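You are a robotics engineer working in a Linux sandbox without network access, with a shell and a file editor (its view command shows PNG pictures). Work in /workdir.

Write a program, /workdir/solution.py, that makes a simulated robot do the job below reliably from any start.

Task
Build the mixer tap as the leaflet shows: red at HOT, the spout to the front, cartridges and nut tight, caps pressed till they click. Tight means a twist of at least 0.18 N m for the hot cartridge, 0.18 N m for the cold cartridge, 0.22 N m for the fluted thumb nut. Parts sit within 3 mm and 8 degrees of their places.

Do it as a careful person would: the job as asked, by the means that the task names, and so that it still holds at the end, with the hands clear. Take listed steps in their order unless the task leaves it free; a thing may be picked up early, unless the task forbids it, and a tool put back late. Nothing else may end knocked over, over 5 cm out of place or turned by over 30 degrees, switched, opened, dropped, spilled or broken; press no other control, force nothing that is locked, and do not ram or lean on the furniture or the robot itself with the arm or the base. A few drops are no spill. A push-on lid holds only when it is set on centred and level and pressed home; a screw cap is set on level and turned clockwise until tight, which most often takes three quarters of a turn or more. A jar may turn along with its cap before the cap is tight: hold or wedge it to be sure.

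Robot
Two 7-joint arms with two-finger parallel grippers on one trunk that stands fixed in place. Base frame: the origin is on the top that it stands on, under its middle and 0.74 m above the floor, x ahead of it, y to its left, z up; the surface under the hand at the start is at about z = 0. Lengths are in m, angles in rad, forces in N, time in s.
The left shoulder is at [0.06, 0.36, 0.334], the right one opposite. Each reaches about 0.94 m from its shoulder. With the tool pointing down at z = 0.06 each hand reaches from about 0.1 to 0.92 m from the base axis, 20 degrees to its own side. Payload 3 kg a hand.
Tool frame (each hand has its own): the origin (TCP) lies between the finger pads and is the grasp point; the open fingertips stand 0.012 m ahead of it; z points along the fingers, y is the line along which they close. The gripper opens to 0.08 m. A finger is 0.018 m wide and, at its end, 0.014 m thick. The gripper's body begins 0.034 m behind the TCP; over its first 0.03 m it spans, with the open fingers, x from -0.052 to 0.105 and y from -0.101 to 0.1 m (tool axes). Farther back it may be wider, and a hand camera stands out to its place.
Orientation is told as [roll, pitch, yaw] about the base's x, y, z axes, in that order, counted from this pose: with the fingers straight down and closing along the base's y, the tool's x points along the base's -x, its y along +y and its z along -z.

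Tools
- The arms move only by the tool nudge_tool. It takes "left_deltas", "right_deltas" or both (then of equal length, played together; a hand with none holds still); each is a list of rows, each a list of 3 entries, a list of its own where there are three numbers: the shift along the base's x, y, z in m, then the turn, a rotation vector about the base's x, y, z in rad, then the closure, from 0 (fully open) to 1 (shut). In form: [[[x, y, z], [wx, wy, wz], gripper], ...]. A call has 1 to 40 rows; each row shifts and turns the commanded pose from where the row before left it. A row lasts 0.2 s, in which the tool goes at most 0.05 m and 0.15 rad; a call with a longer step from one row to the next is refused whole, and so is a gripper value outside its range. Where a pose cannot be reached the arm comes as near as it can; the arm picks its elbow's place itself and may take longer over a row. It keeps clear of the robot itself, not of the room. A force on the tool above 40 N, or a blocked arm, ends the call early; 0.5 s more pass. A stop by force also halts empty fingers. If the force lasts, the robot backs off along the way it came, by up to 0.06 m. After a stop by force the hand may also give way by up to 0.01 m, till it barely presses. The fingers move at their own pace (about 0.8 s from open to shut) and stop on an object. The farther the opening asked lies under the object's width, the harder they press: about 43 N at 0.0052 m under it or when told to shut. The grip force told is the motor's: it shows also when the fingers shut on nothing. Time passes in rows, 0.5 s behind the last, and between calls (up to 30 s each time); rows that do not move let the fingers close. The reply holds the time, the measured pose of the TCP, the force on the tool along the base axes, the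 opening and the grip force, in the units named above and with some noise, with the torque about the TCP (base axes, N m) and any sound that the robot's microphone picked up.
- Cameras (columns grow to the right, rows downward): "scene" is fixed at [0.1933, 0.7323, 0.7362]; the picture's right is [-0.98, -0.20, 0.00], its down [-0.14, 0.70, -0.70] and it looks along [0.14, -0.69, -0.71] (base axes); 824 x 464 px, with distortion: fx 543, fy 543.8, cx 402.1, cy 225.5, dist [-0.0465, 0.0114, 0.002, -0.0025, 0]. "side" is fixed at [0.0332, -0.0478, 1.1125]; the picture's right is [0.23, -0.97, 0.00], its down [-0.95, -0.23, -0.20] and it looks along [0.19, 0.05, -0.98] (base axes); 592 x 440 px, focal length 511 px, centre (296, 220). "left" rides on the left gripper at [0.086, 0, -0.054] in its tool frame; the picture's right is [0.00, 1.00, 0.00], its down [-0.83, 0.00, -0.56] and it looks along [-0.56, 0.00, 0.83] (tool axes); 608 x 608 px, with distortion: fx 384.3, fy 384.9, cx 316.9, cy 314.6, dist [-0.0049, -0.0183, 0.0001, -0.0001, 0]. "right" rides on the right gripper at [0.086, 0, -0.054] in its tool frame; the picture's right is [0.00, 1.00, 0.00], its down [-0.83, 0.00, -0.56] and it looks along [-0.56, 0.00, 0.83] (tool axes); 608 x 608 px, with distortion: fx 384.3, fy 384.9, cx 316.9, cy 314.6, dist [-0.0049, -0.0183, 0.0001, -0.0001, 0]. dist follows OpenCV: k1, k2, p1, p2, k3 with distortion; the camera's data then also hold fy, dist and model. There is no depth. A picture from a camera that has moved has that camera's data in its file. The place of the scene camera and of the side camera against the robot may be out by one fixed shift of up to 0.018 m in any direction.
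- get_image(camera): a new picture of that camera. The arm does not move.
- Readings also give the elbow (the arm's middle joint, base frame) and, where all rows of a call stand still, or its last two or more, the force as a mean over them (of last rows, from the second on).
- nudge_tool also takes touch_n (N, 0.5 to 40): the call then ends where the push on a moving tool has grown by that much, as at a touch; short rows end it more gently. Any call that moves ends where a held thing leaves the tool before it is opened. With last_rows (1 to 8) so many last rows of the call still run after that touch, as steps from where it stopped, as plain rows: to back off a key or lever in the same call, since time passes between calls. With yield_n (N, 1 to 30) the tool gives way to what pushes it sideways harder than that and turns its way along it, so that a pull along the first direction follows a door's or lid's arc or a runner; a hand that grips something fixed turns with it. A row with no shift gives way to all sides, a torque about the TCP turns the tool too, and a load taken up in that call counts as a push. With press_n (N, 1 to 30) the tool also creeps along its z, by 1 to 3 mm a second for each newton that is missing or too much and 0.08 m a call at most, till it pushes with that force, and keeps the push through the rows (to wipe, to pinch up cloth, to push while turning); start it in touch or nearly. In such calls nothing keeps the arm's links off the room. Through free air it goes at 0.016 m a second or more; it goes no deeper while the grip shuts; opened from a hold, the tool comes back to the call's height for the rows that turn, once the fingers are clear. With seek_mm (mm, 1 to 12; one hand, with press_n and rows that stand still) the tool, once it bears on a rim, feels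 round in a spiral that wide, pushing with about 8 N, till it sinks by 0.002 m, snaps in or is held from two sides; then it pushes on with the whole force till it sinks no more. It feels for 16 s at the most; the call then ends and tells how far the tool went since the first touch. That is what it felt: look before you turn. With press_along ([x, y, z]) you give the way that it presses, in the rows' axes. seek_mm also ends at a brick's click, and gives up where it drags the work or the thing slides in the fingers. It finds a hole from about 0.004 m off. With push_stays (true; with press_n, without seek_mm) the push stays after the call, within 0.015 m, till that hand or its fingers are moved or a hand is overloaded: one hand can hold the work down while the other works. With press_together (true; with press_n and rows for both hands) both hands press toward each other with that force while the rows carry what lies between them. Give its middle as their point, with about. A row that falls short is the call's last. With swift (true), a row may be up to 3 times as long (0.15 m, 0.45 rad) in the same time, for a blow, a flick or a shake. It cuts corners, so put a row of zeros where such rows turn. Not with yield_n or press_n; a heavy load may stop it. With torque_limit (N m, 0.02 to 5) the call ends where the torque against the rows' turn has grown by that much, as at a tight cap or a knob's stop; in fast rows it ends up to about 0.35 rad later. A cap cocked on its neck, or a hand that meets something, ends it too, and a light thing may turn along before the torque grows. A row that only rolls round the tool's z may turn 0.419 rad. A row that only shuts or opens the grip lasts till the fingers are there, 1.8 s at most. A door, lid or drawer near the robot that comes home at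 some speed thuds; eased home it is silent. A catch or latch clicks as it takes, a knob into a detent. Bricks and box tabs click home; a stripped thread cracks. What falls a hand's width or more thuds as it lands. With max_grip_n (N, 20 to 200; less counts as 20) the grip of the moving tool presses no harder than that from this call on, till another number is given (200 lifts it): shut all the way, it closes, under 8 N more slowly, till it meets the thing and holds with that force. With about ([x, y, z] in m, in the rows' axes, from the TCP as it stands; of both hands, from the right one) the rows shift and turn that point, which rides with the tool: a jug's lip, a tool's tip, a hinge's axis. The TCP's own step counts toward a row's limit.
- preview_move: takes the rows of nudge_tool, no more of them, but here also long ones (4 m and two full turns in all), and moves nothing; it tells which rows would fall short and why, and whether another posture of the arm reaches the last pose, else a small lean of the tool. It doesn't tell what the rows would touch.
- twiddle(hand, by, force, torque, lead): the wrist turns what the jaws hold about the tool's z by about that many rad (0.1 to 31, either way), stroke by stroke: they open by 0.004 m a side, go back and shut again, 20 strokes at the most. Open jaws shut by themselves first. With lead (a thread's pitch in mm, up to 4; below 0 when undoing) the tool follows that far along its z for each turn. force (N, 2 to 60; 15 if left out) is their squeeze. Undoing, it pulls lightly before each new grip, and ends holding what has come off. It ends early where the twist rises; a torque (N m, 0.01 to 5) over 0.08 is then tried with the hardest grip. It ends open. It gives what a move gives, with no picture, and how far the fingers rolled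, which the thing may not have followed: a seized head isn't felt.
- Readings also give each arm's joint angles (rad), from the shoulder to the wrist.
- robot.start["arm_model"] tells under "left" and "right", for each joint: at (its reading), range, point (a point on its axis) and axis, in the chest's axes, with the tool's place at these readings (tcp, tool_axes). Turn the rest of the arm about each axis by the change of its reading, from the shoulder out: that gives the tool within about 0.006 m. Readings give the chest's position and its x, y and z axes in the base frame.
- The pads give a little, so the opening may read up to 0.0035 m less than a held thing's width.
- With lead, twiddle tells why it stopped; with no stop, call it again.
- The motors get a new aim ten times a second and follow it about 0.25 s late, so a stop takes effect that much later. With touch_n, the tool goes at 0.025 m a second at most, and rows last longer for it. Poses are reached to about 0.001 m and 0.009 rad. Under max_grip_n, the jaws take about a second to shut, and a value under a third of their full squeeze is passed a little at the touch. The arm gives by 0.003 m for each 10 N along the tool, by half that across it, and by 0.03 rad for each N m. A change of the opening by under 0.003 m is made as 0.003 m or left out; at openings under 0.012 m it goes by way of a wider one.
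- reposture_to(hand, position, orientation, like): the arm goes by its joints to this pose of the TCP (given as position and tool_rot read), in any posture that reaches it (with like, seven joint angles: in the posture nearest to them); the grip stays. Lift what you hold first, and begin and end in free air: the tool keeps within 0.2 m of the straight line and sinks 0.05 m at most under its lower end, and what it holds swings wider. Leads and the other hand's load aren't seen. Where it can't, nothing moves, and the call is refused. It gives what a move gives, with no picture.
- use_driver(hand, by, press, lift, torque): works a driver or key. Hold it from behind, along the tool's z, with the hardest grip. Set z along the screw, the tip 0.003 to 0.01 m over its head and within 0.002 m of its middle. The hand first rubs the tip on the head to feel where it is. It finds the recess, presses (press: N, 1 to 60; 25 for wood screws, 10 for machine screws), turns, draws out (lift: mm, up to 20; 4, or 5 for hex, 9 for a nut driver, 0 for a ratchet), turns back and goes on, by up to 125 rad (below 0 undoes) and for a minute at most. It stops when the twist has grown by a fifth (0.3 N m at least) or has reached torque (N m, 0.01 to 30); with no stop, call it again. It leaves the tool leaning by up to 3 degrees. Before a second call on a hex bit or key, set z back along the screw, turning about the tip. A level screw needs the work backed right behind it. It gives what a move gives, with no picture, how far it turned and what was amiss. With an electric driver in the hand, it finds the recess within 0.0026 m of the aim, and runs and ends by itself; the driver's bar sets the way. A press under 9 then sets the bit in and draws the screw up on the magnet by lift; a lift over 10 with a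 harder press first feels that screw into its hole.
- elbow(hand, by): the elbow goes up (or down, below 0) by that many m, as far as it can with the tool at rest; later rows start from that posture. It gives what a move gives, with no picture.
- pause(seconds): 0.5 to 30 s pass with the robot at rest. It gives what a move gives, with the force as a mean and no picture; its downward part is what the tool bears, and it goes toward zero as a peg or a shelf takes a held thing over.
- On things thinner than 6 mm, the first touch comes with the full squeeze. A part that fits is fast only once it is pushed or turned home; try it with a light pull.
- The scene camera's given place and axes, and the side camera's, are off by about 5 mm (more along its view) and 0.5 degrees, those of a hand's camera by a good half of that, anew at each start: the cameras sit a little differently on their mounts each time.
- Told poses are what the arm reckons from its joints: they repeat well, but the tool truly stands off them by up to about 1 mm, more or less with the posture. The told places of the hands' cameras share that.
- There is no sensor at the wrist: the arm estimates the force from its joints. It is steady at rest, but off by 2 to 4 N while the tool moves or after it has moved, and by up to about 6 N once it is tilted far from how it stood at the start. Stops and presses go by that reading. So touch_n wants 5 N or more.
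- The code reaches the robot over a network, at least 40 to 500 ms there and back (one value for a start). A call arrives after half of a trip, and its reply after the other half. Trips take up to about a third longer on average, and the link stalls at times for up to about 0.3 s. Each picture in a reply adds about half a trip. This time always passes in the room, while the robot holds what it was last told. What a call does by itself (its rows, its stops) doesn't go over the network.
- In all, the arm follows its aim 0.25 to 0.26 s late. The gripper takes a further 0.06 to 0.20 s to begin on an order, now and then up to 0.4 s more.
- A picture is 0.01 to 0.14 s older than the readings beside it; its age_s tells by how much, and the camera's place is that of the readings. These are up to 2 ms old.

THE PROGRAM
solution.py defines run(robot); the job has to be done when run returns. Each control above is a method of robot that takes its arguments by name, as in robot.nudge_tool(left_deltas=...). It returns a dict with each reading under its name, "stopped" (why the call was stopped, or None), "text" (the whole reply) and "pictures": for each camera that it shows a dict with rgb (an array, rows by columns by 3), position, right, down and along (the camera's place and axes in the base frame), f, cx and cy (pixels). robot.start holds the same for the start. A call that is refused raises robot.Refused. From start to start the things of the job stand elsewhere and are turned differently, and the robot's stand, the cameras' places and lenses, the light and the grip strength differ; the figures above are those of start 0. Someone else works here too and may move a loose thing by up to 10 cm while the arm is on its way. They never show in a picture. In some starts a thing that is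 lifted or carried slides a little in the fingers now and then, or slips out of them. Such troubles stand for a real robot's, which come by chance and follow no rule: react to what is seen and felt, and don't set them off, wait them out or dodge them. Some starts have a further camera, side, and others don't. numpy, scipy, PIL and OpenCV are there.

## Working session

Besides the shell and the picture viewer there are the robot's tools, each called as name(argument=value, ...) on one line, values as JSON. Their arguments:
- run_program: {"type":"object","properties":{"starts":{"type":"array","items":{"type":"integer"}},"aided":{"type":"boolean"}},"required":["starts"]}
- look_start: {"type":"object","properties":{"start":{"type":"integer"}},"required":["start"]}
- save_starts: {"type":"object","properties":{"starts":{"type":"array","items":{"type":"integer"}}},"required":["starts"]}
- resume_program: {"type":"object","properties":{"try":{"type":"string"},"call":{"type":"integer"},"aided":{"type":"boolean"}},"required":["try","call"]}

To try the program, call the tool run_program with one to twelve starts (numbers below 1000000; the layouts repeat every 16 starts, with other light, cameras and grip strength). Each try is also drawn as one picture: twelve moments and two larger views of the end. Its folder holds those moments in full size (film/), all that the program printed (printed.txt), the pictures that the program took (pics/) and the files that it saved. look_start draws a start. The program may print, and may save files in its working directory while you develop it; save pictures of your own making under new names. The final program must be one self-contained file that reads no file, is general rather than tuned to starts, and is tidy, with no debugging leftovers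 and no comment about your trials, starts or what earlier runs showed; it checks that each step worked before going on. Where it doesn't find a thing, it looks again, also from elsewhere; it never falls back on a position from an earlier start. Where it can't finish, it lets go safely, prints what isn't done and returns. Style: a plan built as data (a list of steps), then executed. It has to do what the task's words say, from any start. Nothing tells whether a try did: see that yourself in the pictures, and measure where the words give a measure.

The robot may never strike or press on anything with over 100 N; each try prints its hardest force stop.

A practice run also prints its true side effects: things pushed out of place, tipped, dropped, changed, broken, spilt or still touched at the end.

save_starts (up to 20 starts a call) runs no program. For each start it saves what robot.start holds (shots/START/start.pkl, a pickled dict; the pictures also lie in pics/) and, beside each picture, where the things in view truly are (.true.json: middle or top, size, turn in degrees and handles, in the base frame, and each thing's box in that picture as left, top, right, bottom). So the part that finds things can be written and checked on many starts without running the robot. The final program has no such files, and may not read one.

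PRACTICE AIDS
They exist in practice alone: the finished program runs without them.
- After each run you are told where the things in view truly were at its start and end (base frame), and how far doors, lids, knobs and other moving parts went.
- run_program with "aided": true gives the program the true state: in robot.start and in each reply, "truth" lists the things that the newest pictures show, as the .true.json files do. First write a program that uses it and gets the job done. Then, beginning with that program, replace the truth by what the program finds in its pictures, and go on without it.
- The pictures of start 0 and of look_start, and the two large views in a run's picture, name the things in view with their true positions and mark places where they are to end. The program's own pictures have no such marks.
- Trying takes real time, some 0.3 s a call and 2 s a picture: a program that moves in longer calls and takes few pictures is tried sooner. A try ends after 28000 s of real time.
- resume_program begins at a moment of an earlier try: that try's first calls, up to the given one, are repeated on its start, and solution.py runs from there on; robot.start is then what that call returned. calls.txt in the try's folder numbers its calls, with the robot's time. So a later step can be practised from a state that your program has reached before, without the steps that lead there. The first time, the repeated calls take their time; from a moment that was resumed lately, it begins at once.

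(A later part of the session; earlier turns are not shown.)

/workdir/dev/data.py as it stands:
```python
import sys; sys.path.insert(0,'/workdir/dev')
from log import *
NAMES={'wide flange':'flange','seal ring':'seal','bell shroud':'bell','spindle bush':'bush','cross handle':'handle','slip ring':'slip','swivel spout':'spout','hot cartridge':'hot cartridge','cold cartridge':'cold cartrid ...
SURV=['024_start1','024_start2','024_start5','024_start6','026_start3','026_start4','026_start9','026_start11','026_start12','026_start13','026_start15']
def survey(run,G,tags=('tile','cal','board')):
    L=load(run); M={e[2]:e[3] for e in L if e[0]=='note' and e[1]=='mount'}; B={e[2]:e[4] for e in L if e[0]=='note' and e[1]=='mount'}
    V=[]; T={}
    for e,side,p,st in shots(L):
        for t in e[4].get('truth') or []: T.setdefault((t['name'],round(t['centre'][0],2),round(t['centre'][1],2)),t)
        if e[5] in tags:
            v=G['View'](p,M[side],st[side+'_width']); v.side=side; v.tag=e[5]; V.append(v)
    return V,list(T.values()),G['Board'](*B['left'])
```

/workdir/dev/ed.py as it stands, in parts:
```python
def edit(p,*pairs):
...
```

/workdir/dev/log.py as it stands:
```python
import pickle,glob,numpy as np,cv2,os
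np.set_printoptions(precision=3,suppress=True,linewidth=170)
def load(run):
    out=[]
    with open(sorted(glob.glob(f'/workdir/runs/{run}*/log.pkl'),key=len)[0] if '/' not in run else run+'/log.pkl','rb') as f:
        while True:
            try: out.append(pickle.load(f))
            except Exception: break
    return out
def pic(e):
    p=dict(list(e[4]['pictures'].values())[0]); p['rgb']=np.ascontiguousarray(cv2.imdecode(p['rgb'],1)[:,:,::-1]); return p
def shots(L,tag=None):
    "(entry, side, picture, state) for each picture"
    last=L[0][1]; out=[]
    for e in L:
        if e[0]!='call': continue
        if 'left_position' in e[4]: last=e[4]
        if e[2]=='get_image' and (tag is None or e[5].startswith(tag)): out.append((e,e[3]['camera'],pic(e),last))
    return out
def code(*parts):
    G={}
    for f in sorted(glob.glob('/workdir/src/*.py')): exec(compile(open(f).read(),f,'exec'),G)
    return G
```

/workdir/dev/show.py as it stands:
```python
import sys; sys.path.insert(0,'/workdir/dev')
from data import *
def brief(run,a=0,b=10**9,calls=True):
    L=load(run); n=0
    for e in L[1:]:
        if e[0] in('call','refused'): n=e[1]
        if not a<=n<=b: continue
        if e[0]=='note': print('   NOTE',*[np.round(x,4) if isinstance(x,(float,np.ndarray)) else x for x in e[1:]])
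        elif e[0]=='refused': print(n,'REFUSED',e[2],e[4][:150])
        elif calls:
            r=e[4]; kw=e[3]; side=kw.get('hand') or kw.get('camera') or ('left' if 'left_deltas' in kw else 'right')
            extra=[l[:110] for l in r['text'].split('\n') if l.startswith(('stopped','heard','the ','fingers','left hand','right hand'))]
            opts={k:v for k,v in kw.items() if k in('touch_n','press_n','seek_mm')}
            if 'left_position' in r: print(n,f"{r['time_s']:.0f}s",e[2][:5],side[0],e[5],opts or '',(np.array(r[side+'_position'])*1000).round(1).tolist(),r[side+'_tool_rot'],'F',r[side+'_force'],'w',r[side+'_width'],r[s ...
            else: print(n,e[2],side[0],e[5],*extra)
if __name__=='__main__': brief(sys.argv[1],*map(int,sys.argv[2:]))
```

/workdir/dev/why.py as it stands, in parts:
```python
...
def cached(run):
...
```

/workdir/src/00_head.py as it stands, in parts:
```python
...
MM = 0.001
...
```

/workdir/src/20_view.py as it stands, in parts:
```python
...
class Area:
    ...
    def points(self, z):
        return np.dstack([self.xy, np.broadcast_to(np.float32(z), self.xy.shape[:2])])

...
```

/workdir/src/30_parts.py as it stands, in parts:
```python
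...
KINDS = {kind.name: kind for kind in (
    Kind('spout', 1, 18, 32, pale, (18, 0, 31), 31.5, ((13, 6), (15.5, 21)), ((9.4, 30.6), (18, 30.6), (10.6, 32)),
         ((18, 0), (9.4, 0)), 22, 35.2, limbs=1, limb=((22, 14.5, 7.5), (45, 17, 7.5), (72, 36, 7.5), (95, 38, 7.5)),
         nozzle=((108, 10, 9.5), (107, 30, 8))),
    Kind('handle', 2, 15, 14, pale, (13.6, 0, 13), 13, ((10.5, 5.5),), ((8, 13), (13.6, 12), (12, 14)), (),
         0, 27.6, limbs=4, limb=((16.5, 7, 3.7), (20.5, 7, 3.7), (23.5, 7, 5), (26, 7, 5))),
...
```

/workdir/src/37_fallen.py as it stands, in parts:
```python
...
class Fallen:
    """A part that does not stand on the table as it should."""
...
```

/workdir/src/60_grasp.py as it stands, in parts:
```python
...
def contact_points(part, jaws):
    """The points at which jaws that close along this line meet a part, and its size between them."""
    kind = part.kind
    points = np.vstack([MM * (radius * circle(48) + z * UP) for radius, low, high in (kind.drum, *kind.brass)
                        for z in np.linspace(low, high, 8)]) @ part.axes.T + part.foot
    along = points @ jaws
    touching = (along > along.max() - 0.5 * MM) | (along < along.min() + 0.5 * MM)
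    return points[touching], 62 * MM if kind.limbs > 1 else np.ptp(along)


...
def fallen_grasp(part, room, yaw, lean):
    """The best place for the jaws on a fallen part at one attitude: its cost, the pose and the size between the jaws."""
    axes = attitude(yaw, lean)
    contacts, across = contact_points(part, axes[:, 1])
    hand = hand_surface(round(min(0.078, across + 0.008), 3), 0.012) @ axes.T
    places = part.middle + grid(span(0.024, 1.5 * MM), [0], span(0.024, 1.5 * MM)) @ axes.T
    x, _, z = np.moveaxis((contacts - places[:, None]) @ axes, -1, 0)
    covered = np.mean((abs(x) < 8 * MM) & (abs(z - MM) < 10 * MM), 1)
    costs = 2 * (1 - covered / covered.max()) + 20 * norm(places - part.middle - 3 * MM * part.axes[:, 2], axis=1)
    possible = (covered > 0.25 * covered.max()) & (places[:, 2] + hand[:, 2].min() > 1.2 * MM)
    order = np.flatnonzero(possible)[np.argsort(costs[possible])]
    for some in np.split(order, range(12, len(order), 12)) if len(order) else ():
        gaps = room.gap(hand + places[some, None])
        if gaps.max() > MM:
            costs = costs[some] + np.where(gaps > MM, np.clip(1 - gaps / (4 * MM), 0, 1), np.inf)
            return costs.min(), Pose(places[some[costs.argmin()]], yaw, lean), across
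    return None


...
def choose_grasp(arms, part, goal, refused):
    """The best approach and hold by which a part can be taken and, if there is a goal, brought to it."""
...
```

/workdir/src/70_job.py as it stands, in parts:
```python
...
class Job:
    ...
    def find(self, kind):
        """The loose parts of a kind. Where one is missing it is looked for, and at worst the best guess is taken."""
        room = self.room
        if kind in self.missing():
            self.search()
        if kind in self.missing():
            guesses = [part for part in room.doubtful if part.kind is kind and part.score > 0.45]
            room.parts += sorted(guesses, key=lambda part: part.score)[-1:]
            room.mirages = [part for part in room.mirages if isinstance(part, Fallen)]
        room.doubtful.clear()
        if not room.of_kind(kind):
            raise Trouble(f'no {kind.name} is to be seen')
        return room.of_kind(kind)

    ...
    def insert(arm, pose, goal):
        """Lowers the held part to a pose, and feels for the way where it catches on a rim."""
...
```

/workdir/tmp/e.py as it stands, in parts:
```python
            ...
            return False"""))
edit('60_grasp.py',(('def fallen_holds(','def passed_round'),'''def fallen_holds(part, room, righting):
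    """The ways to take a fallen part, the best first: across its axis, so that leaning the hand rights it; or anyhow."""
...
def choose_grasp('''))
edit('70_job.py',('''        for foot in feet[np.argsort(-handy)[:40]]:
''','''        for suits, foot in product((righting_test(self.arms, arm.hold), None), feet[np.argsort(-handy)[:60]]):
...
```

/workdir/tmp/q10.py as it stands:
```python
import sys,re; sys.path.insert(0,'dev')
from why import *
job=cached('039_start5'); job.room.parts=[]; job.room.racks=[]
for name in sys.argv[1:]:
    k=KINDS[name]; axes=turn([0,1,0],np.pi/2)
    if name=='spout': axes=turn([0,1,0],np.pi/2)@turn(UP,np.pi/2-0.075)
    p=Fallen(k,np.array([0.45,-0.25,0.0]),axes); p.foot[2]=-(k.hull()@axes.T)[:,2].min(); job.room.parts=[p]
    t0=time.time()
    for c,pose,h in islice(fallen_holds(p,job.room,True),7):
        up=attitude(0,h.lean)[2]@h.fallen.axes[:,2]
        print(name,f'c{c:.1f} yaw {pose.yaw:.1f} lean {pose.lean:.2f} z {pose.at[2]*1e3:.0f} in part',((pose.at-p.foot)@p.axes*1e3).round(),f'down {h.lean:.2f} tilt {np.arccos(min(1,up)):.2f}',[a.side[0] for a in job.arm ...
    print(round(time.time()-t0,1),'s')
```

```bash
cd /workdir; python dev/notes.py 041_start1 | awk '/hot cartridge/{f=1} f' | cut -c1-220 | head -50; cat src/45_sift.py
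```

```text
153 plan hot cartridge left [200, 397, 34] yaw 0.7 lean 0.92 
163 drop hot cartridge 7 21
164 TROUBLE the hot cartridge slipped out of the left hand
200 sift hot cartridge 0.56>0.95 [210, 279, 13] t90 | true [211, 277, 13] t90
200 plan hot cartridge right [210, 286, 24] yaw 1.6 lean -0.55 ASIDE
206 TROUBLE the right arm cannot reach down there
206 plan hot cartridge right [221, 261, 23] yaw -1.0 lean 0.35 ASIDE
215 TROUBLE the jaws did not close on the hot cartridge as they should
272 TROUBLE no hot cartridge is to be seen
314 TROUBLE no hot cartridge is to be seen
356 TROUBLE no hot cartridge is to be seen
398 TROUBLE no hot cartridge is to be seen
440 TROUBLE no hot cartridge is to be seen
482 TROUBLE no hot cartridge is to be seen
# ---------------------------------------------------------------- finding a part that fell

class Ground:
    """How high the known things stand round a place: what a part that fell there may lie on."""

    def __init__(self, room, near, reach):
        self.area = area = Area(near[:2], reach, 1.5 * MM)
        self.heights = np.zeros(area.xy.shape[:2], np.float32)
        for *ends, radius, top in sorted(room.posts(), key=lambda solid: solid[5]):
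            cells = np.rint((np.reshape(ends, (2, 2)) - area.xy[0, 0]) / area.step).astype(int)[:, ::-1].tolist()
            cv2.line(self.heights, *cells, float(top), int(2 * (radius - 2.5 * MM) / area.step))
        points = area.points(0.0)[..., None, :]
        self.barred = np.float32(np.minimum(room.gap_to_furniture(points), gap_to_posts(points, trunk_posts(room.shoulders))) < 0)

    def clearance(self, kind, feet, axes):
        """For many poses of a part, how far it is above what is under it."""
        core, hull = (kind.hull(share).astype(np.float32) @ axes.swapaxes(1, 2) + feet[:, None] for share in (0.75, 1))
        return np.minimum((core[..., 2] - self.area.value_at(self.heights, core[..., :2])).min(1), hull[..., 2].min(1))

    def tinted_places(self, views, kind):
        """The places round which all views that show them have much of a part's colour; the more, the less known."""
        size, shares = int(2 * kind.drum[0] * MM / self.area.step), []
        for view in views:
            pixels = view.project(self.area.points(self.heights + min(kind.drum[0], kind.height / 2) * MM))
            values, seen = sample(view.tinted(kind.tint), pixels), sample(view.unhidden, pixels)
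            if seen.any():
                standing_out = contrast(kind, values, np.median(values[seen > 0])) > 0.7
                shares.append(np.where(seen > 0, cv2.blur(standing_out * seen, (size, size)), 2))
        least = np.min(shares + [np.full(self.heights.shape, 2)], 0)
        return self.area.xy[(self.barred == 0) & (least > 0.1) & (least < 2)]

    def strew(self, kind, places, random):
        """Middles and axes of a part as it might have come to rest at each place."""
        count = len(places)
        tilts = random.choice([0, np.pi / 2, np.pi, np.nan], count, p=[0.15, 0.25, 0.05, 0.55])
        tilts = np.where(np.isnan(tilts), random.triangular(0, 0.4, np.pi, count), tilts) * random.choice([-1, 1], count)
        spins = random.normal(0, 0.2 if kind.limbs == 1 else np.pi, count)  # a long limb lies nearly level
        axes = Rotation.from_euler('zxz', np.c_[spins, tilts, random.uniform(-np.pi, np.pi, count)]).as_matrix()
        middles, axes = np.c_[places, np.zeros(count)].astype(np.float32), axes.astype(np.float32)
        middles[:, 2] -= self.clearance(kind, middles - apply(axes, kind.middle), axes)
        return middles, axes


def pose_score(views, kind, ground, blur, edges):
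    """A function that tells how well poses of a part, by their middles and axes, fit the views and the ground."""
    blur *= np.clip(min(kind.drum[0], kind.height) / 4, 1.8, 5) * MM

    def score(middles, axes):
        feet, axes = (middles - apply(axes, kind.middle)).astype(np.float32), axes.astype(np.float32)
        clear = ground.clearance(kind, feet, axes) / MM
        sunk, upright = -clear - (12 if kind.brass else 2), axes[:, 2, 2]
        unlikely = 0.03 * np.clip(np.maximum(sunk, clear - 8), 0, 30) + 0.04 * (upright < -0.6)
        unlikely += 0.15 * (kind.height < 0.5 * kind.radius) * (abs(upright) < 0.4)
        unlikely += 0.4 * ground.area.value_at(ground.barred, middles[:, :2])
        return 0.5 * colour_fit(views, kind, feet, axes, blur) + (edges and rim_fit(views, kind, feet, axes)) - unlikely
    return score


def locate(views, kind, ground):
    """The likeliest poses of a part that lies anyhow on the ground, the best first."""
    random = np.random.default_rng(len(views))
    places = ground.tinted_places(views, kind)
    if not len(places):
        return []
    strewn = [ground.strew(kind, random.choice(places, 5000), random) for _ in range(min(16, len(places) // 100 + 2))]
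    middles, axes = (np.vstack(some) for some in zip(*strewn))
    middles, axes, _ = evolve(pose_score(views, kind, ground, 1, False), middles, axes,
                              [(200, 50, 3 * MM, 0.25), (90, 60, 2 * MM, 0.15)], 6, random)
    middles, axes, scores = evolve(pose_score(views, kind, ground, 0.7, True), middles, axes,
                                   [(40, 60, 1.5 * MM, 0.12), (20, 60, MM, 0.08), (4, 1, MM, 0)], 4, random)
    return [Fallen(kind, middle - some @ kind.middle, some, score) for middle, some, score in zip(middles, axes, scores)]


def level_fit(score, kind, middle, axes, bare):
    """A part that stands or lies level with about this middle and these axes, where it scores best."""
    if bare:
        middle = point(middle, -((kind.hull() - kind.middle) @ axes[2]).min())
    shows_turn = bool(kind.limbs or abs(axes[2, 2]) < 0.5)
    best, value = search(lambda offsets: score(middle + offsets[:, :3], turn(UP, offsets[:, 3]) @ axes),
                         [3 * MM, 3 * MM, 4 * MM * (not bare), 0.05 * shows_turn], [MM, MM, MM, 0.05])
    axes = turn(UP, best[3]) @ axes
    return Fallen(kind, middle + best[:3] - axes @ kind.middle, axes, value)


def level_axes(kind, axes):
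    """The attitudes near these axes in which a part rests on a level top."""
    if abs(axes[2, 2]) > 0.85:
        flips = (0, np.pi) if kind.under and kind.limbs != 1 and not kind.brass else (0,)
        return [turn(UP, bearing(axes[:, 0])) @ turn([1, 0, 0], flip) for flip in flips]
    rolls = abs(axes[2, 2]) < 0.25 and kind.height > kind.radius and not kind.limbs
    return [turn(UP, bearing(axes[:, 2])) @ turn([0, 1, 0], np.pi / 2)] * bool(rolls)


def inspect(views, guess, ground):
    """The pose of a part, fitted to close views, from a guess that may have it the wrong way round."""
    kind, random = guess.kind, np.random.default_rng(len(views))
    middles, axes = ground.strew(kind, guess.middle[:2] + random.normal(0, 4 * MM, (8000, 2)), random)
    flipped = guess.axes @ Rotation.from_euler('zx', grid(np.arange(8) * np.pi / 4, [0, np.pi])).as_matrix()
    middles, axes = np.vstack([middles, np.tile(guess.middle, (16, 1))]), np.vstack([axes, flipped])
    middles, axes, _ = evolve(pose_score(views, kind, ground, 1, False), middles, axes, [(100, 50, 2 * MM, 0.15)], 1, random)
    rounds = [(50, 60, MM, 0.1), (24, 80, 0.7 * MM, 0.06), (10, 100, 0.4 * MM, 0.04), (4, 100, 0.2 * MM, 0.02), (1, 1, MM, 0)]
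    score = pose_score(views, kind, ground, 0.6, True)
    (middle,), (axes,), (best,) = evolve(score, middles, axes, rounds, 1, random)
    if axes[2, 2] < 0 and not kind.under:
        axes = axes @ turn([1, 0, 0], np.pi)
    round_it = middle + (kind.hull(1.3 if abs(axes[2, 2]) > 0.85 else 1.0) - kind.middle) @ axes.T
    bare = not ground.area.value_at(ground.heights, round_it[:, :2]).any()
    fits = [level_fit(score, kind, middle, level, bare) for level in level_axes(kind, axes)]
    fits.append(Fallen(kind, middle - axes @ kind.middle, axes, best - (0.2 if bare else 0.04)))
    part = max(fits, key=lambda part: part.score)
    under = np.median(ground.area.value_at(ground.heights, part.foot[:2] + kind.hull(0.75)[:, :2]))
    if part.tilt < 0.01 and abs(under - part.foot[2]) < 4 * MM:
        part.foot[2] = under
    return part
```

```bash
cd /workdir && python dev/show.py 041_start1 200 222 | cut -c1-330; cat src/50_arm.py
```

```text
200 get_image r tile
   NOTE sift hot cartridge 0.5568 0.955 [0.21  0.279 0.013] 90.0 [0.21  0.305 0.013] [[ 0.     1.     0.025]
 [-0.     0.025 -1.   ]
 [-1.     0.     0.   ]]
   NOTE plan hot cartridge right {'at': array([0.21 , 0.286, 0.024]), 'yaw': np.float64(1.5961022694879254), 'lean': np.float64(-0.55)} 0.046 4.6605 True
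201 387s nudge r tile  [238.6, 274.7, 142.6] [0.002, 0.497, -0.159] F [0.0, -1.5, 0.8] w 0.047 0.0
202 REFUSED reposture_to it found no way there; nothing moved
203 preview_move r tile
204 391s nudge r tile  [243.0, 271.6, 180.8] [-0.002, -0.028, 0.719] F [-0.9, -0.9, 0.5] w 0.047 0.2
205 394s repos r tile  [246.3, 268.2, 160.5] [0.0, -0.55, 1.593] F [-0.2, -2.7, 1.9] w 0.047 0.0
206 preview_move r tile right hand would fall short: row 1, 2 (row 1: the arm would meet the robot's body; short by 0.011 m and 0.0 ra
   NOTE trouble set the hot cartridge on the hot seat the right arm cannot reach down there
   NOTE step set the hot cartridge on the hot seat
   NOTE plan hot cartridge right {'at': array([0.221, 0.261, 0.023]), 'yaw': np.float64(-1.021891608503569), 'lean': np.float64(0.35)} 0.0577 2.9477 True
207 406s nudge r tile  [246.2, 268.3, 160.6] [0.0, -0.55, 1.593] F [0.0, -2.7, 2.1] w 0.0579 0.1
208 411s repos r tile  [433.2, -435.3, 653.6] [0.0, 0.0, -0.204] F [-0.4, -1.4, -0.8] w 0.0579 0.0
209 415s repos r tile  [255.8, 240.6, 159.7] [0.003, 0.351, -1.019] F [1.3, -1.6, 1.6] w 0.0579 0.1
210 preview_move r tile
211 420s nudge r tile {'touch_n': 8} [221.7, 261.4, 78.2] [0.003, 0.351, -1.019] F [-0.1, -2.0, 0.3] w 0.0579 0.2
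212 421s nudge r tile  [221.8, 261.4, 77.0] [0.003, 0.351, -1.019] F [-0.3, -1.8, 0.3] w 0.0579 0.1
213 425s nudge r tile {'touch_n': 6} [221.6, 261.2, 23.7] [0.003, 0.351, -1.019] F [0.0, -1.7, 0.8] w 0.0579 0.0
214 426s nudge r tile  [221.6, 261.1, 23.5] [0.003, 0.351, -1.019] F [-0.1, -1.9, 0.7] w 0.0064 29.9
215 427s nudge r tile  [221.6, 261.1, 23.5] [0.003, 0.351, -1.019] F [0.0, -1.9, 0.6] w 0.0582 0.0
   NOTE trouble set the hot cartridge on the hot seat the jaws did not close on the hot cartridge as they should
   NOTE step set the hot cartridge on the hot seat
216 429s nudge r tile  [221.8, 260.4, 78.1] [0.003, 0.351, -1.019] F [-0.7, -2.1, 0.1] w 0.0582 0.0
217 430s nudge r tile  [255.9, 239.8, 160.0] [0.003, 0.351, -1.019] F [-0.2, -2.1, 0.8] w 0.0582 0.1
218 434s repos r tile  [432.1, -435.8, 654.2] [0.004, -0.003, -0.199] F [0.2, -1.2, 0.0] w 0.0582 0.0
219 437s repos l tile  [224.6, 270.9, 249.3] [-0.002, 0.502, -0.496] F [0.9, -0.4, 1.7] w 0.0 20.6
220 get_image l tile
221 440s repos l tile  [380.5, 564.4, 654.3] [-0.002, 0.004, 0.565] F [1.2, -0.3, 0.3] w 0.0 20.8
222 444s repos r tile  [303.9, 279.6, 232.6] [0.005, 0.051, 3.14] F [-0.1, -1.5, 1.0] w 0.0582 0.1
# ---------------------------------------------------------------- the arms

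class Link:
    """The robot, with its latest readings and the sounds it has heard."""

    def __init__(self, robot):
        self.robot = robot
        self.readings = robot.start
        self.sounds = []

    def call(self, name, **arguments):
        try:
            reply = getattr(self.robot, name)(**arguments)
        except self.robot.Refused as refusal:
            raise Trouble(f'{name} was refused: {refusal}') from refusal
        if 'left_position' in reply:
            self.readings = reply
            self.sounds += [line for line in reply['text'].splitlines() if line.startswith('heard')]
        return reply


class Arm:
    """One arm: where it is told to be, what it holds, and its moves."""

    def __init__(self, link, room, side):
        start = link.robot.start
        self.link, self.room, self.side = link, room, side
        self.chain = Chain(start['arm_model'][side], np.array(start['chest position']), start['chest axes'])
        self.other = None
        self.mount = np.zeros(6)
        self.board = None
        self.hold = None
        self.way = None
        self.rests = {}
        self.opening = FULL_OPENING
        self.take_measured_pose()

    def read(self, name):
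        return np.array(self.link.readings[f'{self.side}_{name}'])

    def measured_axes(self):
        return Rotation.from_euler('xyz', self.read('tool_rot')).as_matrix() @ FINGERS_DOWN

    def take_measured_pose(self):
        _, lean, yaw = self.read('tool_rot')
        self.pose = Pose(self.read('position'), yaw, lean)
        self.axes = self.measured_axes()

    def foot_height(self):
        return self.hold.foot_at(self.read('position'), self.measured_axes())[2]

    def bearing_to(self, xy):
        return bearing(xy[:2] - self.chain.shoulder[:2])

    # -- what is clear

    def gap_to_robot(self, hand, links, other_joints):
        """The least distance from the fixed parts of the robot, its shoulders and its other arm."""
        trunk = trunk_posts(self.room.shoulders)
        tcp, axes, _, _ = self.other.chain.forward(other_joints)
        others = np.vstack([self.other.chain.links(other_joints),
                            tcp + np.array([[0, 0.05, -0.05], [0, -0.05, -0.05]]) @ axes.T])
        return np.min([
            gap_to_posts(hand, trunk),
            gap_to_posts(links[..., 6:, :], trunk[:2]) - LINK_RADIUS,
            norm(hand[..., None, :] - links[..., None, :5, :], axis=-1).min((-1, -2)) - LINK_RADIUS,
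            norm(hand[..., None, :] - others, axis=-1).min((-1, -2)) - LINK_RADIUS - 0.025,
            norm(links[..., None, :] - others, axis=-1).min((-1, -2)) - 2 * LINK_RADIUS - 0.025], 0)

    def gap_of_wrist(self, joints):
        """For each posture, how far the wrist keeps above the table and from the things on it."""
        wrist = self.chain.links(joints)[..., -6:-1, :]
        return np.minimum(gap_to_posts(wrist, self.room.posts()), wrist[..., 2].min(-1)) - LINK_RADIUS

    def gaps(self, joints, other_joints=None):
        """For each posture, how far the arm and its load keep from the room and from the robot."""
        tcp, axes, _, _ = self.chain.forward(joints)
        surface = np.vstack([hand_surface(0.06, 0.022)] + ([self.hold.surface] if self.hold else []))
        hand = surface @ axes.swapaxes(-1, -2) + tcp[..., None, :]
        links = self.chain.links(joints)
        room = np.min([self.room.gap(hand), hand[..., 2].min(-1), self.gap_of_wrist(joints),
                       self.room.gap_to_furniture(links[..., 3:, :]) - LINK_RADIUS], 0)
        return room, self.gap_to_robot(hand, links, self.other.read('joint angles') if other_joints is None else other_joints)

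    def posture(self, pose):
        """The easiest posture with the elbow up that reaches a pose, and its strain; (None, inf) without one."""
        joints = self.chain.inverse(pose)
        if len(joints):
            links = self.chain.links(joints)
            free = (links[:, 7, 2] > 0.38) & (abs(joints[:, 2]) < 0.8) & (abs(joints[:, 4]) < 1.5)
            free &= self.room.gap_to_furniture(links[:, 3:]) > LINK_RADIUS + 0.01
            strain = np.where(free, self.chain.strain(joints), np.inf)
            if strain.min() < 6:
                return joints[strain.argmin()], strain.min()
        return None, np.inf

    # -- straight moves

    def row(self, shift=(0, 0, 0), spin=(0, 0, 0)):
        return [[float(v) for v in shift], [float(v) for v in spin], float(1 - self.opening / FULL_OPENING)]

    def rows(self, start, axes, goal, step):
        shift, spin = difference(start, axes, goal)
        count = int(max(1, np.ceil(norm(shift) / step), np.ceil(norm(spin) / 0.14)))
        return [self.row(shift / count, spin / count)] * count

    def nudge(self, rows, **options):
        return self.move('nudge_tool', **{f'{self.side}_deltas': rows}, **options)

    def move(self, name, **arguments):
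        """Makes one call that moves this arm, and notes where a stop has left it."""
        reply = self.link.call(name, **arguments)
        if 'now the measured one' in reply['text']:
            self.take_measured_pose()
        if self.hold and (self.read('grip_force') < 8 or self.read('width') < self.hold.narrowest()):
            self.take_measured_pose()
            name, self.hold, self.room.fell_near = self.hold.kind.name, None, self.pose.at
            raise Dropped(f'the {name} slipped out of the {self.side} hand')
        return reply

    def can_glide(self, *poses):
        starts = [(self.pose.at, self.axes)] + [(pose.at, pose.axes) for pose in poses]
        rows = [self.row(*difference(*start, goal)) for start, goal in zip(starts, poses)]
        return 'fall short' not in self.link.call('preview_move', **{f'{self.side}_deltas': rows})['text']

    def glide(self, goal, step=0.04, **options):
        """Goes to a pose in a straight line. False where a touch or a limit ended the move early."""
        start = self.pose
        way = goal.at - start.at
        rows = self.rows(start.at, self.axes, goal, max(step, norm(way) / 39))
        reply = self.nudge(rows, **options)
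        if "on the row's line" in reply['text']:
            share = (self.read('position') - start.at) @ way / (way @ way)
            self.pose = Pose(start.at + share * way, start.yaw + share * wrap(goal.yaw - start.yaw),
                             start.lean + share * (goal.lean - start.lean))
        elif reply['stopped'] or 'out of reach' in reply['text'] or norm(self.read('position') - goal.at) > 0.015:
            self.take_measured_pose()
            return False
        else:
            self.pose = goal
        self.axes = self.pose.axes
        return self.pose is goal

    def feel(self, goal, force=6, step=3 * MM):
        """Goes gently to a pose until it meets that force. True where it got there."""
        return self.glide(goal, step, touch_n=force)

    def set_opening(self, opening, grip=200):
        if opening != self.opening:
            self.opening = opening
            self.nudge([self.row()], max_grip_n=grip)

    def leave(self):
        """Goes up into free air, by the way that it came down if it is still on it."""
        way, self.way = self.way, None
        if way:
            self.glide(self.pose.level(max(self.pose.at[2], min(way.gate.at[2], way.pose.at[2] + LOOK_HEIGHT))), 0.02)
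            self.glide(replace(way.gate, yaw=self.pose.yaw, lean=self.pose.lean))
        elif self.pose.at[2] < TRAVEL_HEIGHT - 2 * MM:
            self.glide(self.pose.level(TRAVEL_HEIGHT), 0.02)

    # -- carrying

    def low_ways(self, goal):
        """Chains of poses to over a goal, each only as high as the hand and its load need; the lowest first."""
        here, line, spin = self.pose, (goal.at - self.pose.at)[:2], wrap(goal.yaw - self.pose.yaw)
        surface = np.vstack([hand_surface(round(float(self.read('width')), 2), 0.013), self.hold.surface])
        ways = []
        for bow, spin in product((0, -0.06, 0.06, -0.13, 0.13), (spin, spin - 2 * np.pi * np.sign(spin))):
            shares = np.linspace(0, 1, int(np.clip(max((norm(line) + abs(bow)) / 0.015, abs(spin) / 0.12), 6, 36)))
            xy = here.at[:2] + np.outer(shares, line) + np.outer(np.sin(np.pi * shares ** 1.5), bow * heading(bearing(line) + np.pi / 2))
            yaws, leans = here.yaw + shares * spin, here.lean + shares * (goal.lean - here.lean)
            points = surface @ attitude(yaws, leans).swapaxes(1, 2) + np.c_[xy, 0 * shares][:, None]
            needed = maximum_filter(CARRY_GAP - self.room.heights_over(points, CARRY_GAP), 3)
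            covered = np.r_[0, np.cumsum(norm(np.diff(xy, axis=0), axis=1))] + 0.05 * abs(spin) * shares
            z = np.max(needed - 2 * abs(covered - covered[:, None]), 1)
            z[0], z[-1] = max(z[0], here.at[2]), max(z[-1], goal.at[2])
            ways.append((z.mean() * covered[-1], [Pose(*entry) for entry in zip(np.c_[xy, z], yaws, leans)]))
        return [poses for _, poses in sorted(ways, key=lambda way: way[0])]

    def can_follow(self, poses):
        """Whether the arm can follow a chain of poses with ease, clear of the robot and the furniture."""
        postures, strains = zip(*(self.posture(poses[i]) for i in np.linspace(0, len(poses) - 1, 9).astype(int)))
        if max(strains) > min(6, max(2, strains[0] + 0.7, strains[-1] + 0.7)):
            return False
        postures = np.array(postures)
        if abs(np.diff(postures, axis=0)).max() > 1.3:
            return False
        between = np.linspace(postures[:-1], postures[1:], 4, axis=1).reshape(-1, 7)
        hands = np.array([hand_surface(0.06, 0.022) @ pose.axes.T + pose.at for pose in poses])
        return all(gap.min() > min(0.015, gap[0] - MM, gap[-1] - MM)
                   for gap in (self.gaps(between)[1], self.room.gap_to_furniture(hands)))

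    def carry(self, *goals):
        """Carries the load slowly and low to a pose, from which the arm reaches the further ones. False without a move."""
        for poses in islice(filter(self.can_follow, self.low_ways(goals[0])), 3):
            if self.can_glide(*poses, *goals):
                starts = [(self.pose.at, self.axes)] + [(pose.at, pose.axes) for pose in poses]
                rows = [row for start, pose in zip(starts, poses + [goals[0]]) for row in self.rows(*start, pose, 0.02)]
                self.way = None
                for first in range(0, len(rows), 40):
                    reply = self.nudge(rows[first:first + 40])
                    if reply['stopped'] or 'out of reach' in reply['text']:
                        self.take_measured_pose()
                        if 'left the tool' in reply['text']:  # it only gave in the grip, and is still held
                            return self.carry(*goals)
                        raise Trouble(f'the {self.side} arm was stopped on its way')
                self.pose, self.axes = goals[0], goals[0].axes
                return True
        return False

    # -- moves through free air

    def routes(self, goal):
        """Lists of poses that end at the goal, the more direct ones first."""
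        here = self.pose
        middle = Pose((here.at + goal.at) / 2, here.yaw + wrap(goal.yaw - here.yaw) / 2, (here.lean + goal.lean) / 2)
        yield [goal]
        for rise in (0.03, 0.1):
            yield [middle.moved(rise * UP), goal]
        outward = self.bearing_to(middle.at)
        ahead = Pose(point(self.chain.shoulder[:2] + 0.42 * heading(outward), 0.32), outward)
        high_here, high_goal = (pose.level(max(pose.at[2], 0.32)) for pose in (here, goal))
        yield from ([ahead, goal], [high_here, high_goal, goal], [high_here, ahead, goal], [ahead, high_goal, goal],
                    [high_here, ahead, high_goal, goal], [self.rest_pose(), goal])

    def checked(self, route):
        """The postures along a route if it is clear all the way, else None."""
        postures = [self.read('joint angles')] + [self.posture(pose)[0] for pose in route]
        if any(joints is None for joints in postures):
            return None
        for start, end in zip(postures, postures[1:]):
            for gap, wanted in zip(self.gaps(np.linspace(start, end, 25)), (0.015, 0.025)):
                if gap.min() < min(wanted, gap[0] - MM, gap[-1] - MM):
                    return None
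        return postures[1:]

    def travel(self, goal):
        """Goes through free air to a pose, by the first route that is clear and that the arm accepts."""
        for attempt in range(4):
            checked = ((route, self.checked(route)) for route in islice(self.routes(goal), attempt, None))
            legs = next((zip(route, postures) for route, postures in checked if postures), None)
            if legs and all(self.swing(*leg) for leg in legs):
                return
            higher = self.pose.moved(0.08 * UP)
            if not legs and not (higher.at[2] < 0.42 and self.can_glide(higher) and self.glide(higher)):
                break
        raise OutOfReach(f'the {self.side} arm finds no clear way')

    def swing(self, pose, joints):
        """Goes to a pose by the joints, or in a straight line where the arm refuses that. False without a move."""
        try:
            reply = self.move('reposture_to', hand=self.side, position=pose.at.tolist(), like=joints.tolist(),
                              orientation=[0.0, float(pose.lean), float(wrap(pose.yaw))])
        except Dropped:
            raise
        except Trouble:
            near = abs(joints - self.read('joint angles')).max() < 1.2
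            return near and self.can_glide(pose) and self.glide(pose)
        if reply['stopped']:
            raise Trouble(f'the {self.side} arm was stopped on its way')
        self.pose, self.axes = pose, pose.axes
        return True

    def rest_pose(self):
        """High up, and turned away from the other arm as far as there is room."""
        shoulder = self.chain.shoulder
        room = min(abs(side - shoulder[1]) for side in self.room.sides if side * shoulder[1] > 0)
        yaw = np.sign(shoulder[1]) * np.arcsin(np.clip((room - 0.2) / 0.38, 0, 0.7))
        return Pose(shoulder + point(0.38 * heading(yaw), 0.32), yaw)

    def resting_joints(self):
        pose = self.rest_pose()
        if pose.yaw not in self.rests:
            self.rests[pose.yaw] = self.posture(pose)[0]
        return self.rests[pose.yaw]

    def rest(self):
        if norm(self.pose.at - self.rest_pose().at) > 0.02:
            self.travel(self.rest_pose())

    # -- looking

    def look(self):
        picture = self.link.call('get_image', camera=self.side)['pictures'][self.side]
        return View(picture, self.mount, float(self.read('width')))

    def viewpoint(self, target, distance, turns, leans):
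        """The easiest of these attitudes from which the camera can be aimed at a point, or None."""
        best, least = None, np.inf
        for rank, (yaw, lean) in enumerate(grid(self.bearing_to(target) + np.array(turns), leans)):
            if 0.15 * rank < least:
                pose = Pose(target - attitude(yaw, lean) @ (CAMERA_AT + distance * CAMERA_ALONG), yaw, lean)
                joints, strain = self.posture(pose)
                if strain + 0.15 * rank < least and min(self.gaps(joints)) > 0.025:
                    best, least = pose, strain + 0.15 * rank
        return best

    def look_at(self, target, distance, yaw=0.0, leans=STRAIGHT_DOWN):
        """A list with one view of a point, or an empty one where the camera cannot be brought there."""
        self.other.rest()
        pose = self.viewpoint(target, distance, yaw + np.array([0, -0.3, 0.3, -0.7, 0.7]), leans)
        if pose is None:
            return []
        try:
            self.travel(pose)
        except Trouble:
            return []
        return [self.look()]
```

```bash
cd /workdir && cat src/40_room.py
```

```text
# ---------------------------------------------------------------- keeping clear

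def finger_boxes(opening):
    """Boxes (x, x, y, y, z, z in the tool frame) that enclose the two fingers."""
    sections = ((9, 14, -10, 12), (11, 24, -20, -10), (12, 34, -34, -20))
    return [(-half * MM, half * MM, *sorted((side * opening / 2, side * (opening / 2 + thick * MM))),
             back * MM, front * MM) for side in (1, -1) for half, thick, back, front in sections]


HAND_BOXES = MM * np.array([
    (-21, 21, -101, 101, -50, -34), (-30, 30, -101, 101, -100, -48), (-52, -20, -30, 30, -110, -44),
    (70, 106, -25, 25, -95, -38), (20, 80, -12, 12, -110, -60), (-46, 46, -46, 46, -165, -100)])


def box_surface(box, spacing):
    lines = [np.linspace(low, high, int(np.ceil((high - low) / spacing)) + 1) for low, high in np.reshape(box, (3, 2))]
    points = grid(*lines)
    return points[np.any((points == points[0]) | (points == points[-1]), 1)]


@lru_cache(None)
def hand_surface(opening, spacing):
    """Points on the outside of the hand, in the tool frame."""
    boxes = [(box, 0.7 * spacing) for box in finger_boxes(opening)] + [(HAND_BOXES[0], spacing)]
    boxes += [(box, 1.6 * spacing) for box in HAND_BOXES[1:]]
    return np.vstack([box_surface(*box) for box in boxes])


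def hand_at(pose, opening):
    return hand_surface(round(opening, 3), 6 * MM) @ pose.axes.T + pose.at


def post(xy, radius, top, end=None):
    """An upright solid on the table, round or drawn out to a second point, as one row of numbers."""
    return [*xy[:2], *(xy if end is None else end)[:2], radius, top]


def offsets_from_posts(points, posts):
    """How far points (..., n, 3) lie beside and above each of some solids (m, 6)."""
    posts = np.reshape(posts, (-1, 6))
    way = posts[:, 2:4] - posts[:, :2]
    dx, dy = points[..., :1] - posts[:, 0], points[..., 1:2] - posts[:, 1]
    share = np.clip((dx * way[:, 0] + dy * way[:, 1]) / (np.sum(way ** 2, 1) + 1e-12), 0, 1)
    return np.hypot(dx - share * way[:, 0], dy - share * way[:, 1]) - posts[:, 4], points[..., 2:] - posts[:, 5]


def gap_to_posts(points, posts):
    """The least distance between points and solids; below 0 where they overlap."""
    aside, above = offsets_from_posts(points, posts)
    return np.where((aside > 0) & (above > 0), np.hypot(aside, above), np.maximum(aside, above)).min((-1, -2), initial=1)


def trunk_posts(shoulders):
    """The parts of the robot that stand fixed on the table: the pole, its mount and the arms' feet."""
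    posts = [post((-0.01, 0), 0.035, 2.0), post((-0.04, 0), 0.05, 0.1, (0.002, 0))]
    for x, y, _ in shoulders:
        posts += [post((x, y), 0.075, 0.3), post((x, y), 0.09, 0.125), post((x, y), 0.1, 0.07, (x - 0.1, y))]
    return posts


@dataclass
class Room:
    """What is known of the table and of everything on it."""
    sides: tuple
    leaflet: np.ndarray
    shoulders: list = field(default_factory=list)
    board: Board = None
    parts: list = field(default_factory=list)
    racks: list = field(default_factory=list)
    fitted: dict = field(default_factory=dict)
    mirages: list = field(default_factory=list)
    doubtful: list = field(default_factory=list)
    lost_near: np.ndarray = None
    fell_near: np.ndarray = None

    def settle_round(self, board):
        self.board = board
        self.sides = (min(board.xy[1] - 0.7, -0.5), max(board.xy[1] + 0.7, 0.5))
        self.leaflet = board.xy + [[0.13, -0.6], [0.13, 0.6]]

    def posts(self, without=()):
        things = self.parts + self.racks + list(self.fitted.values())
        return [solid for thing in things + [self.board] * bool(self.board) if thing not in without for solid in thing.posts()]

    def discounted(self, views, kind, share):
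        """Views in which to look for a part of this kind: known things count by that share, its like not at all."""
        things = self.parts + list(self.fitted.values())
        labels = [post(ends[0], LABEL_HALF[0] + MM, LABEL_AT[2], ends[1]) for ends in
                  (self.board.place(np.multiply(LABEL_AT, [1, side, 1]) + [[0, -0.018, 0], [0, 0.018, 0]]) for side in (1, -1))]
        chrome = [solid for solid in self.board.posts() if solid[5] > LABEL_AT[2]]
        known = labels + chrome + [solid for thing in things + self.mirages for solid in thing.posts()]
        like = [solid for thing in things if thing.kind is kind for solid in thing.posts()]
        return [view.veiled(known, share).veiled(like, 0) for view in views]

    def gap_to_furniture(self, points):
        """The least distance of points from the walls and from the leaflet on its stand."""
        x, y, z = np.moveaxis(points, -1, 0)
        walls = np.minimum(np.minimum(y - self.sides[0], self.sides[1] - y), 0.83 - x)
        length = norm(self.leaflet[1] - self.leaflet[0])
        way, (dx, dy) = (self.leaflet[1] - self.leaflet[0]) / length, np.moveaxis(points[..., :2] - self.leaflet[0], -1, 0)
        along, before = dx * way[0] + dy * way[1], dy * way[0] - dx * way[1]
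        face = (before - 0.004) * np.sin(LEAFLET_SLOPE) + z * np.cos(LEAFLET_SLOPE)
        beside = np.maximum(-along, along - length) - 0.01
        return np.minimum(walls, np.maximum(np.maximum(face, beside), z - LEAFLET_TOP)).min(-1)

    def gap(self, points, without=()):
        posts = np.reshape(self.posts(without), (-1, 6))
        low, high = (f(points.reshape(-1, 3), 0) for f in (np.min, np.max))
        beside = np.maximum(np.minimum(posts[:, :2], posts[:, 2:4]) - high[:2], low[:2] - np.maximum(posts[:, :2], posts[:, 2:4]))
        near = (beside.max(1) - posts[:, 4] < 0.04) & (posts[:, 5] > low[2] - 0.04)
        return np.minimum(np.minimum(gap_to_posts(points, posts[near]), self.gap_to_furniture(points)), 0.04)

    def heights_over(self, points, margin):
        """For sets of points (k, n, 3), how far each set is above the table and the things within a margin of it."""
        posts = np.array(self.posts())
        near = offsets_from_posts(points.mean(1), posts)[0] < 0.18
        offsets = (offsets_from_posts(some, posts[which]) for some, which in zip(points, near))
        return np.minimum([above[aside < margin].min(initial=1) for aside, above in offsets], points[..., 2].min(1))

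    def open_table(self, area):
        """Where in an area the bare table lies, off the board, the leaflet and the robot."""
        points = area.points(0.0)[..., None, :]
        on_board = abs((points[..., 0, :] - point(self.board.xy, 0)) @ turn(UP, self.board.yaw))[..., :2] < BOARD_HALF
        return (~on_board.all(-1) & (self.gap_to_furniture(points) > 0) & (points[..., 0, 0] > -0.03)
                & (gap_to_posts(points, trunk_posts(self.shoulders)) > -0.01))

    def take_stock(self, views, area, wanted):
        """Adds the wanted parts that the views show in an area, and finds the racks there anew."""
        coarse = Area(area.xy.mean((0, 1)), np.ptp(area.xy, (0, 1)) / 2, 3 * MM)
        covered = face_map(views, coarse, KINDS['flange'], 0.0)[1].astype(np.float32)
        racks = find_racks(views, coarse, self.open_table(coarse))
        if len(racks) < 2:
            racks += [old for old in self.racks if coarse.value_at(covered, old.xy) < 0.5
                      and all(norm(old.xy - new.xy) > 0.12 for new in racks)]
        self.racks = racks
        allowed, found = self.open_table(area), []
        for kind in (kind for kind in wanted if len(self.of_kind(kind)) < wanted[kind]):
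            found += candidates(views, area, kind, 0.0, allowed)
            if kind.racked:
                found += [part for part in candidates(views, area, kind, kind.racked * MM, allowed)
                          if any(rack.holds(part.foot) for rack in racks)]
        for part in sorted(found, key=self.likelihood, reverse=True):
            taken = any(norm((part.foot - other.foot)[:2]) < (part.kind.radius + other.kind.radius - 5) * MM
                        for other in self.parts + [seen for seen in self.mirages if seen.kind is part.kind])
            if self.likelihood(part) > 0.72 and not taken and len(self.of_kind(part.kind)) < wanted[part.kind]:
                part.yaw += sum(rack.yaw for rack in racks if rack.holds(part.foot))
                self.parts.append(part)

    def likelihood(self, part):
        """A find's score, weighed by where it lies and by how much of the part was checked."""
        if part.foot[2] > 0:
            return part.score + 0.15
        on_rack = gap_to_posts(part.foot[None], [solid for rack in self.racks for solid in rack.posts()]) < 0
        if on_rack or gap_to_posts(part.foot[None], trunk_posts(self.shoulders)) < 0.01:
            return 0.0
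        return part.score + 0.12 * bool(part.kind.limbs) - 0.1 * bool(part.kind.racked)

    def of_kind(self, kind):
        return [part for part in self.parts if part.kind is kind]
```

```bash
cd /workdir && python - <<'E'
import sys; sys.path.insert(0,'dev')
from ed import edit
edit('60_grasp.py',
('"""The points at which jaws that close along this line meet a part, and its size between them."""',
 '"""For each of two jaws that close along this line, the points at which it meets a part; and the size between them."""'),
("""    touching = (along > along.max() - 0.5 * MM) | (along < along.min() + 0.5 * MM)
    return points[touching], 62""",
"""    return [points[abs(along - end) < 0.5 * MM] for end in (along.min(), along.max())], 62"""),
("""    x, _, z = np.moveaxis((contacts - places[:, None]) @ axes, -1, 0)
    covered = np.mean((abs(x) < 8 * MM) & (abs(z - MM) < 10 * MM), 1)
    costs = 2 * (1 - covered / covered.max())""",
"""    sides = (np.moveaxis((side - places[:, None]) @ axes, -1, 0) for side in contacts)
    covered = np.min([np.mean((abs(x) < 8 * MM) & (abs(z - MM) < 10 * MM), 1) for x, _, z in sides], 0)
    if not covered.any():
        return None
    costs = 2 * (1 - covered / covered.max())"""))
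edit('70_job.py',("room.mirages = [part for part in room.mirages if isinstance(part, Fallen)]","room.mirages = [part for part in room.mirages if guesses and isinstance(part, Fallen)]"))
E
OMP_NUM_THREADS=1 python tmp/q10.py spout "hot cartridge" bell nut "red cap" bush handle flange "slip ring" | awk '{k=$1" "$2; if(c[$1]++<2) print}'
```

```text
spout c3.9 yaw 3.1 lean -0.35 z 16 in part [108.   6.   7.] down 0.80 tilt 0.42 ['l', 'r']
spout c3.9 yaw 3.1 lean -0.20 z 15 in part [108.   5.   8.] down 0.90 tilt 0.47 ['l', 'r']
0.5 s
hot cartridge c1.3 yaw 3.1 lean -0.45 z 17 in part [-4.  0. 17.] down 1.00 tilt 0.12 ['r']
hot cartridge c1.6 yaw 0.0 lean 0.92 z 16 in part [-3.  0. 17.] down -0.50 tilt 0.15 ['r']
0.3 s
bell c0.8 yaw 3.1 lean -0.45 z 21 in part [-1.  0. 21.] down 1.05 tilt 0.07 ['r']
bell c0.9 yaw 3.1 lean -0.55 z 24 in part [-4.  0. 25.] down 1.00 tilt 0.02 ['r']
0.3 s
nut c1.8 yaw 0.0 lean 0.92 z 18 in part [-2.  0. 10.] down -0.45 tilt 0.20 ['r']
nut c1.9 yaw 3.1 lean -0.45 z 17 in part [-1.  0. 10.] down 0.90 tilt 0.22 ['r']
red cap c2.7 yaw 3.1 lean -0.35 z 16 in part [-5.  0.  8.] down 0.90 tilt 0.32 ['l', 'r']
red cap c2.9 yaw 0.0 lean 0.80 z 16 in part [-5.  0.  8.] down -0.45 tilt 0.32 ['r']
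bush c2.8 yaw 3.1 lean -0.45 z 16 in part [-9.  0.  9.] down 0.85 tilt 0.27 ['r']
bush c2.8 yaw 0.0 lean 0.92 z 17 in part [-9.  0. 11.] down -0.45 tilt 0.20 ['r']
handle c1.6 yaw 0.0 lean 1.15 z 31 in part [ 0.  0. 10.] down -0.25 tilt 0.17 ['r']
handle c2.0 yaw 0.0 lean 1.05 z 31 in part [-0.  0. 10.] down -0.30 tilt 0.22 ['r']
0.5 s
flange c1.6 yaw 0.0 lean 1.05 z 26 in part [-1.  0.  9.] down -0.35 tilt 0.17 ['r']
flange c1.8 yaw 0.0 lean 0.92 z 26 in part [-1.  0.  8.] down -0.45 tilt 0.20 ['r']
slip ring c2.5 yaw 0.0 lean 1.05 z 25 in part [-8.  0.  7.] down -0.25 tilt 0.27 ['r']
slip ring c3.4 yaw 0.0 lean 0.92 z 18 in part [-1.  0.  6.] down -0.25 tilt 0.40 ['r']
0.2 s
```

```bash
cd /workdir && cat > tmp/q12.py <<'E'
import sys,re; sys.path.insert(0,'dev')
from why import *
job=cached('041_start1'); room=job.room
k=KINDS['hot cartridge']
room.parts=[p for p in room.parts if p.kind.name not in('flange','seal','hot cartridge')]
p=Fallen(k,np.array([0.21,0.305,0.013]),np.array([[0,1,0.025],[0,0.025,-1],[-1,0,0.]])); room.parts.append(p)
ref=[]
for i in range(4):
    t0=time.time(); way,hold=choose_grasp(job.arms,p,None,ref); ref.append(way)
    print(way.arm.side,way.pose,way.opening,way.cost,hold.lean,hold.tilt,round(time.time()-t0,1))
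E
OMP_NUM_THREADS=1 python tmp/q12.py; python dev/notes.py 041_start22 | grep -E "drop|TROUBLE|sift|ASIDE" | cut -c1-200
```

```text
right Pose(at=array([0.21 , 0.286, 0.024]), yaw=np.float64(1.5957911204138167), lean=np.float64(-0.55)) 0.046008123730865366 4.659736776745988 1.0000000000000013 0.0 4.0
right Pose(at=array([0.21 , 0.283, 0.018]), yaw=np.float64(-1.284002145376827), lean=np.float64(0.2)) 0.037385469025096645 5.501523198834981 0.2 1.5707963267948966 4.7
55 TROUBLE the flange slipped out of the right hand
68 sift flange 1.26>1.13 [486, -226, 5] t0 | true [486, -226, 5] t0
204 drop hot cartridge 6 14
205 TROUBLE the hot cartridge slipped out of the left hand
219 sift hot cartridge 0.86>0.85 [371, -80, 16] t90 | true [372, -82, 16] t85
219 plan hot cartridge right [367, -69, 16] yaw 1.9 lean 0.0 ASIDE
228 TROUBLE the hot cartridge slipped out of the right hand
241 sift hot cartridge 0.83>0.87 [376, -84, 16] t82 | true [377, -86, 17] t83
241 plan hot cartridge right [378, -102, 28] yaw 1.7 lean 0.0 ASIDE
249 TROUBLE the jaws did not close on the hot cartridge as they should
263 sift hot cartridge 0.68>0.66 [375, -82, 16] t79 | true [375, -84, 16] t79
269 sift hot cartridge 0.67>0.69 [375, -82, 15] t78 | true [375, -84, 16] t79
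293 sift hot cartridge 0.51>0.68 [375, -82, 15] t78 | true [375, -84, 16] t79
317 sift hot cartridge 0.36>0.67 [375, -82, 16] t78 | true [375, -84, 16] t79
323 sift hot cartridge 0.26>0.35 [407, -109, 16] t90 | true [375, -84, 16] t79
323 plan hot cartridge right [374, -74, 17] yaw 1.7 lean 0.0 ASIDE
350 sift hot cartridge 0.89>0.85 [442, 128, 13] t90 | true [442, 126, 13] t90
350 plan hot cartridge right [439, 135, 17] yaw 1.9 lean -0.45 ASIDE
379 sift hot cartridge 1.07>1.04 [443, 127, 26] t0 | true [443, 127, 28] t0
430 drop cold cartridge 7 33
431 TROUBLE the cold cartridge slipped out of the right hand
444 sift cold cartridge 0.97>0.97 [325, -605, 26] t0 | true [325, -605, 28] t0
684 TROUBLE the slip ring is not where it was
718 drop spout 10 15
719 TROUBLE the spout slipped out of the left hand
733 sift spout 1.07>1.04 [318, -211, 30] t0 | true [276, -235, 31] t8
733 plan spout left [315, -211, 32] yaw 0.0 lean -0.2 ASIDE
761 sift spout 1.15>1.12 [201, -140, 16] t0 | true [191, -91, 23] t0Traceback (most recent call last):
  File "/workdir/tmp/q12.py", line 10, in <module>
    print(way.arm.side,way.pose,way.opening,way.cost,hold.lean,hold.tilt,round(time.time()-t0,1))
          ^^^^^^^
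AttributeError: 'NoneType' object has no attribute 'arm'
```

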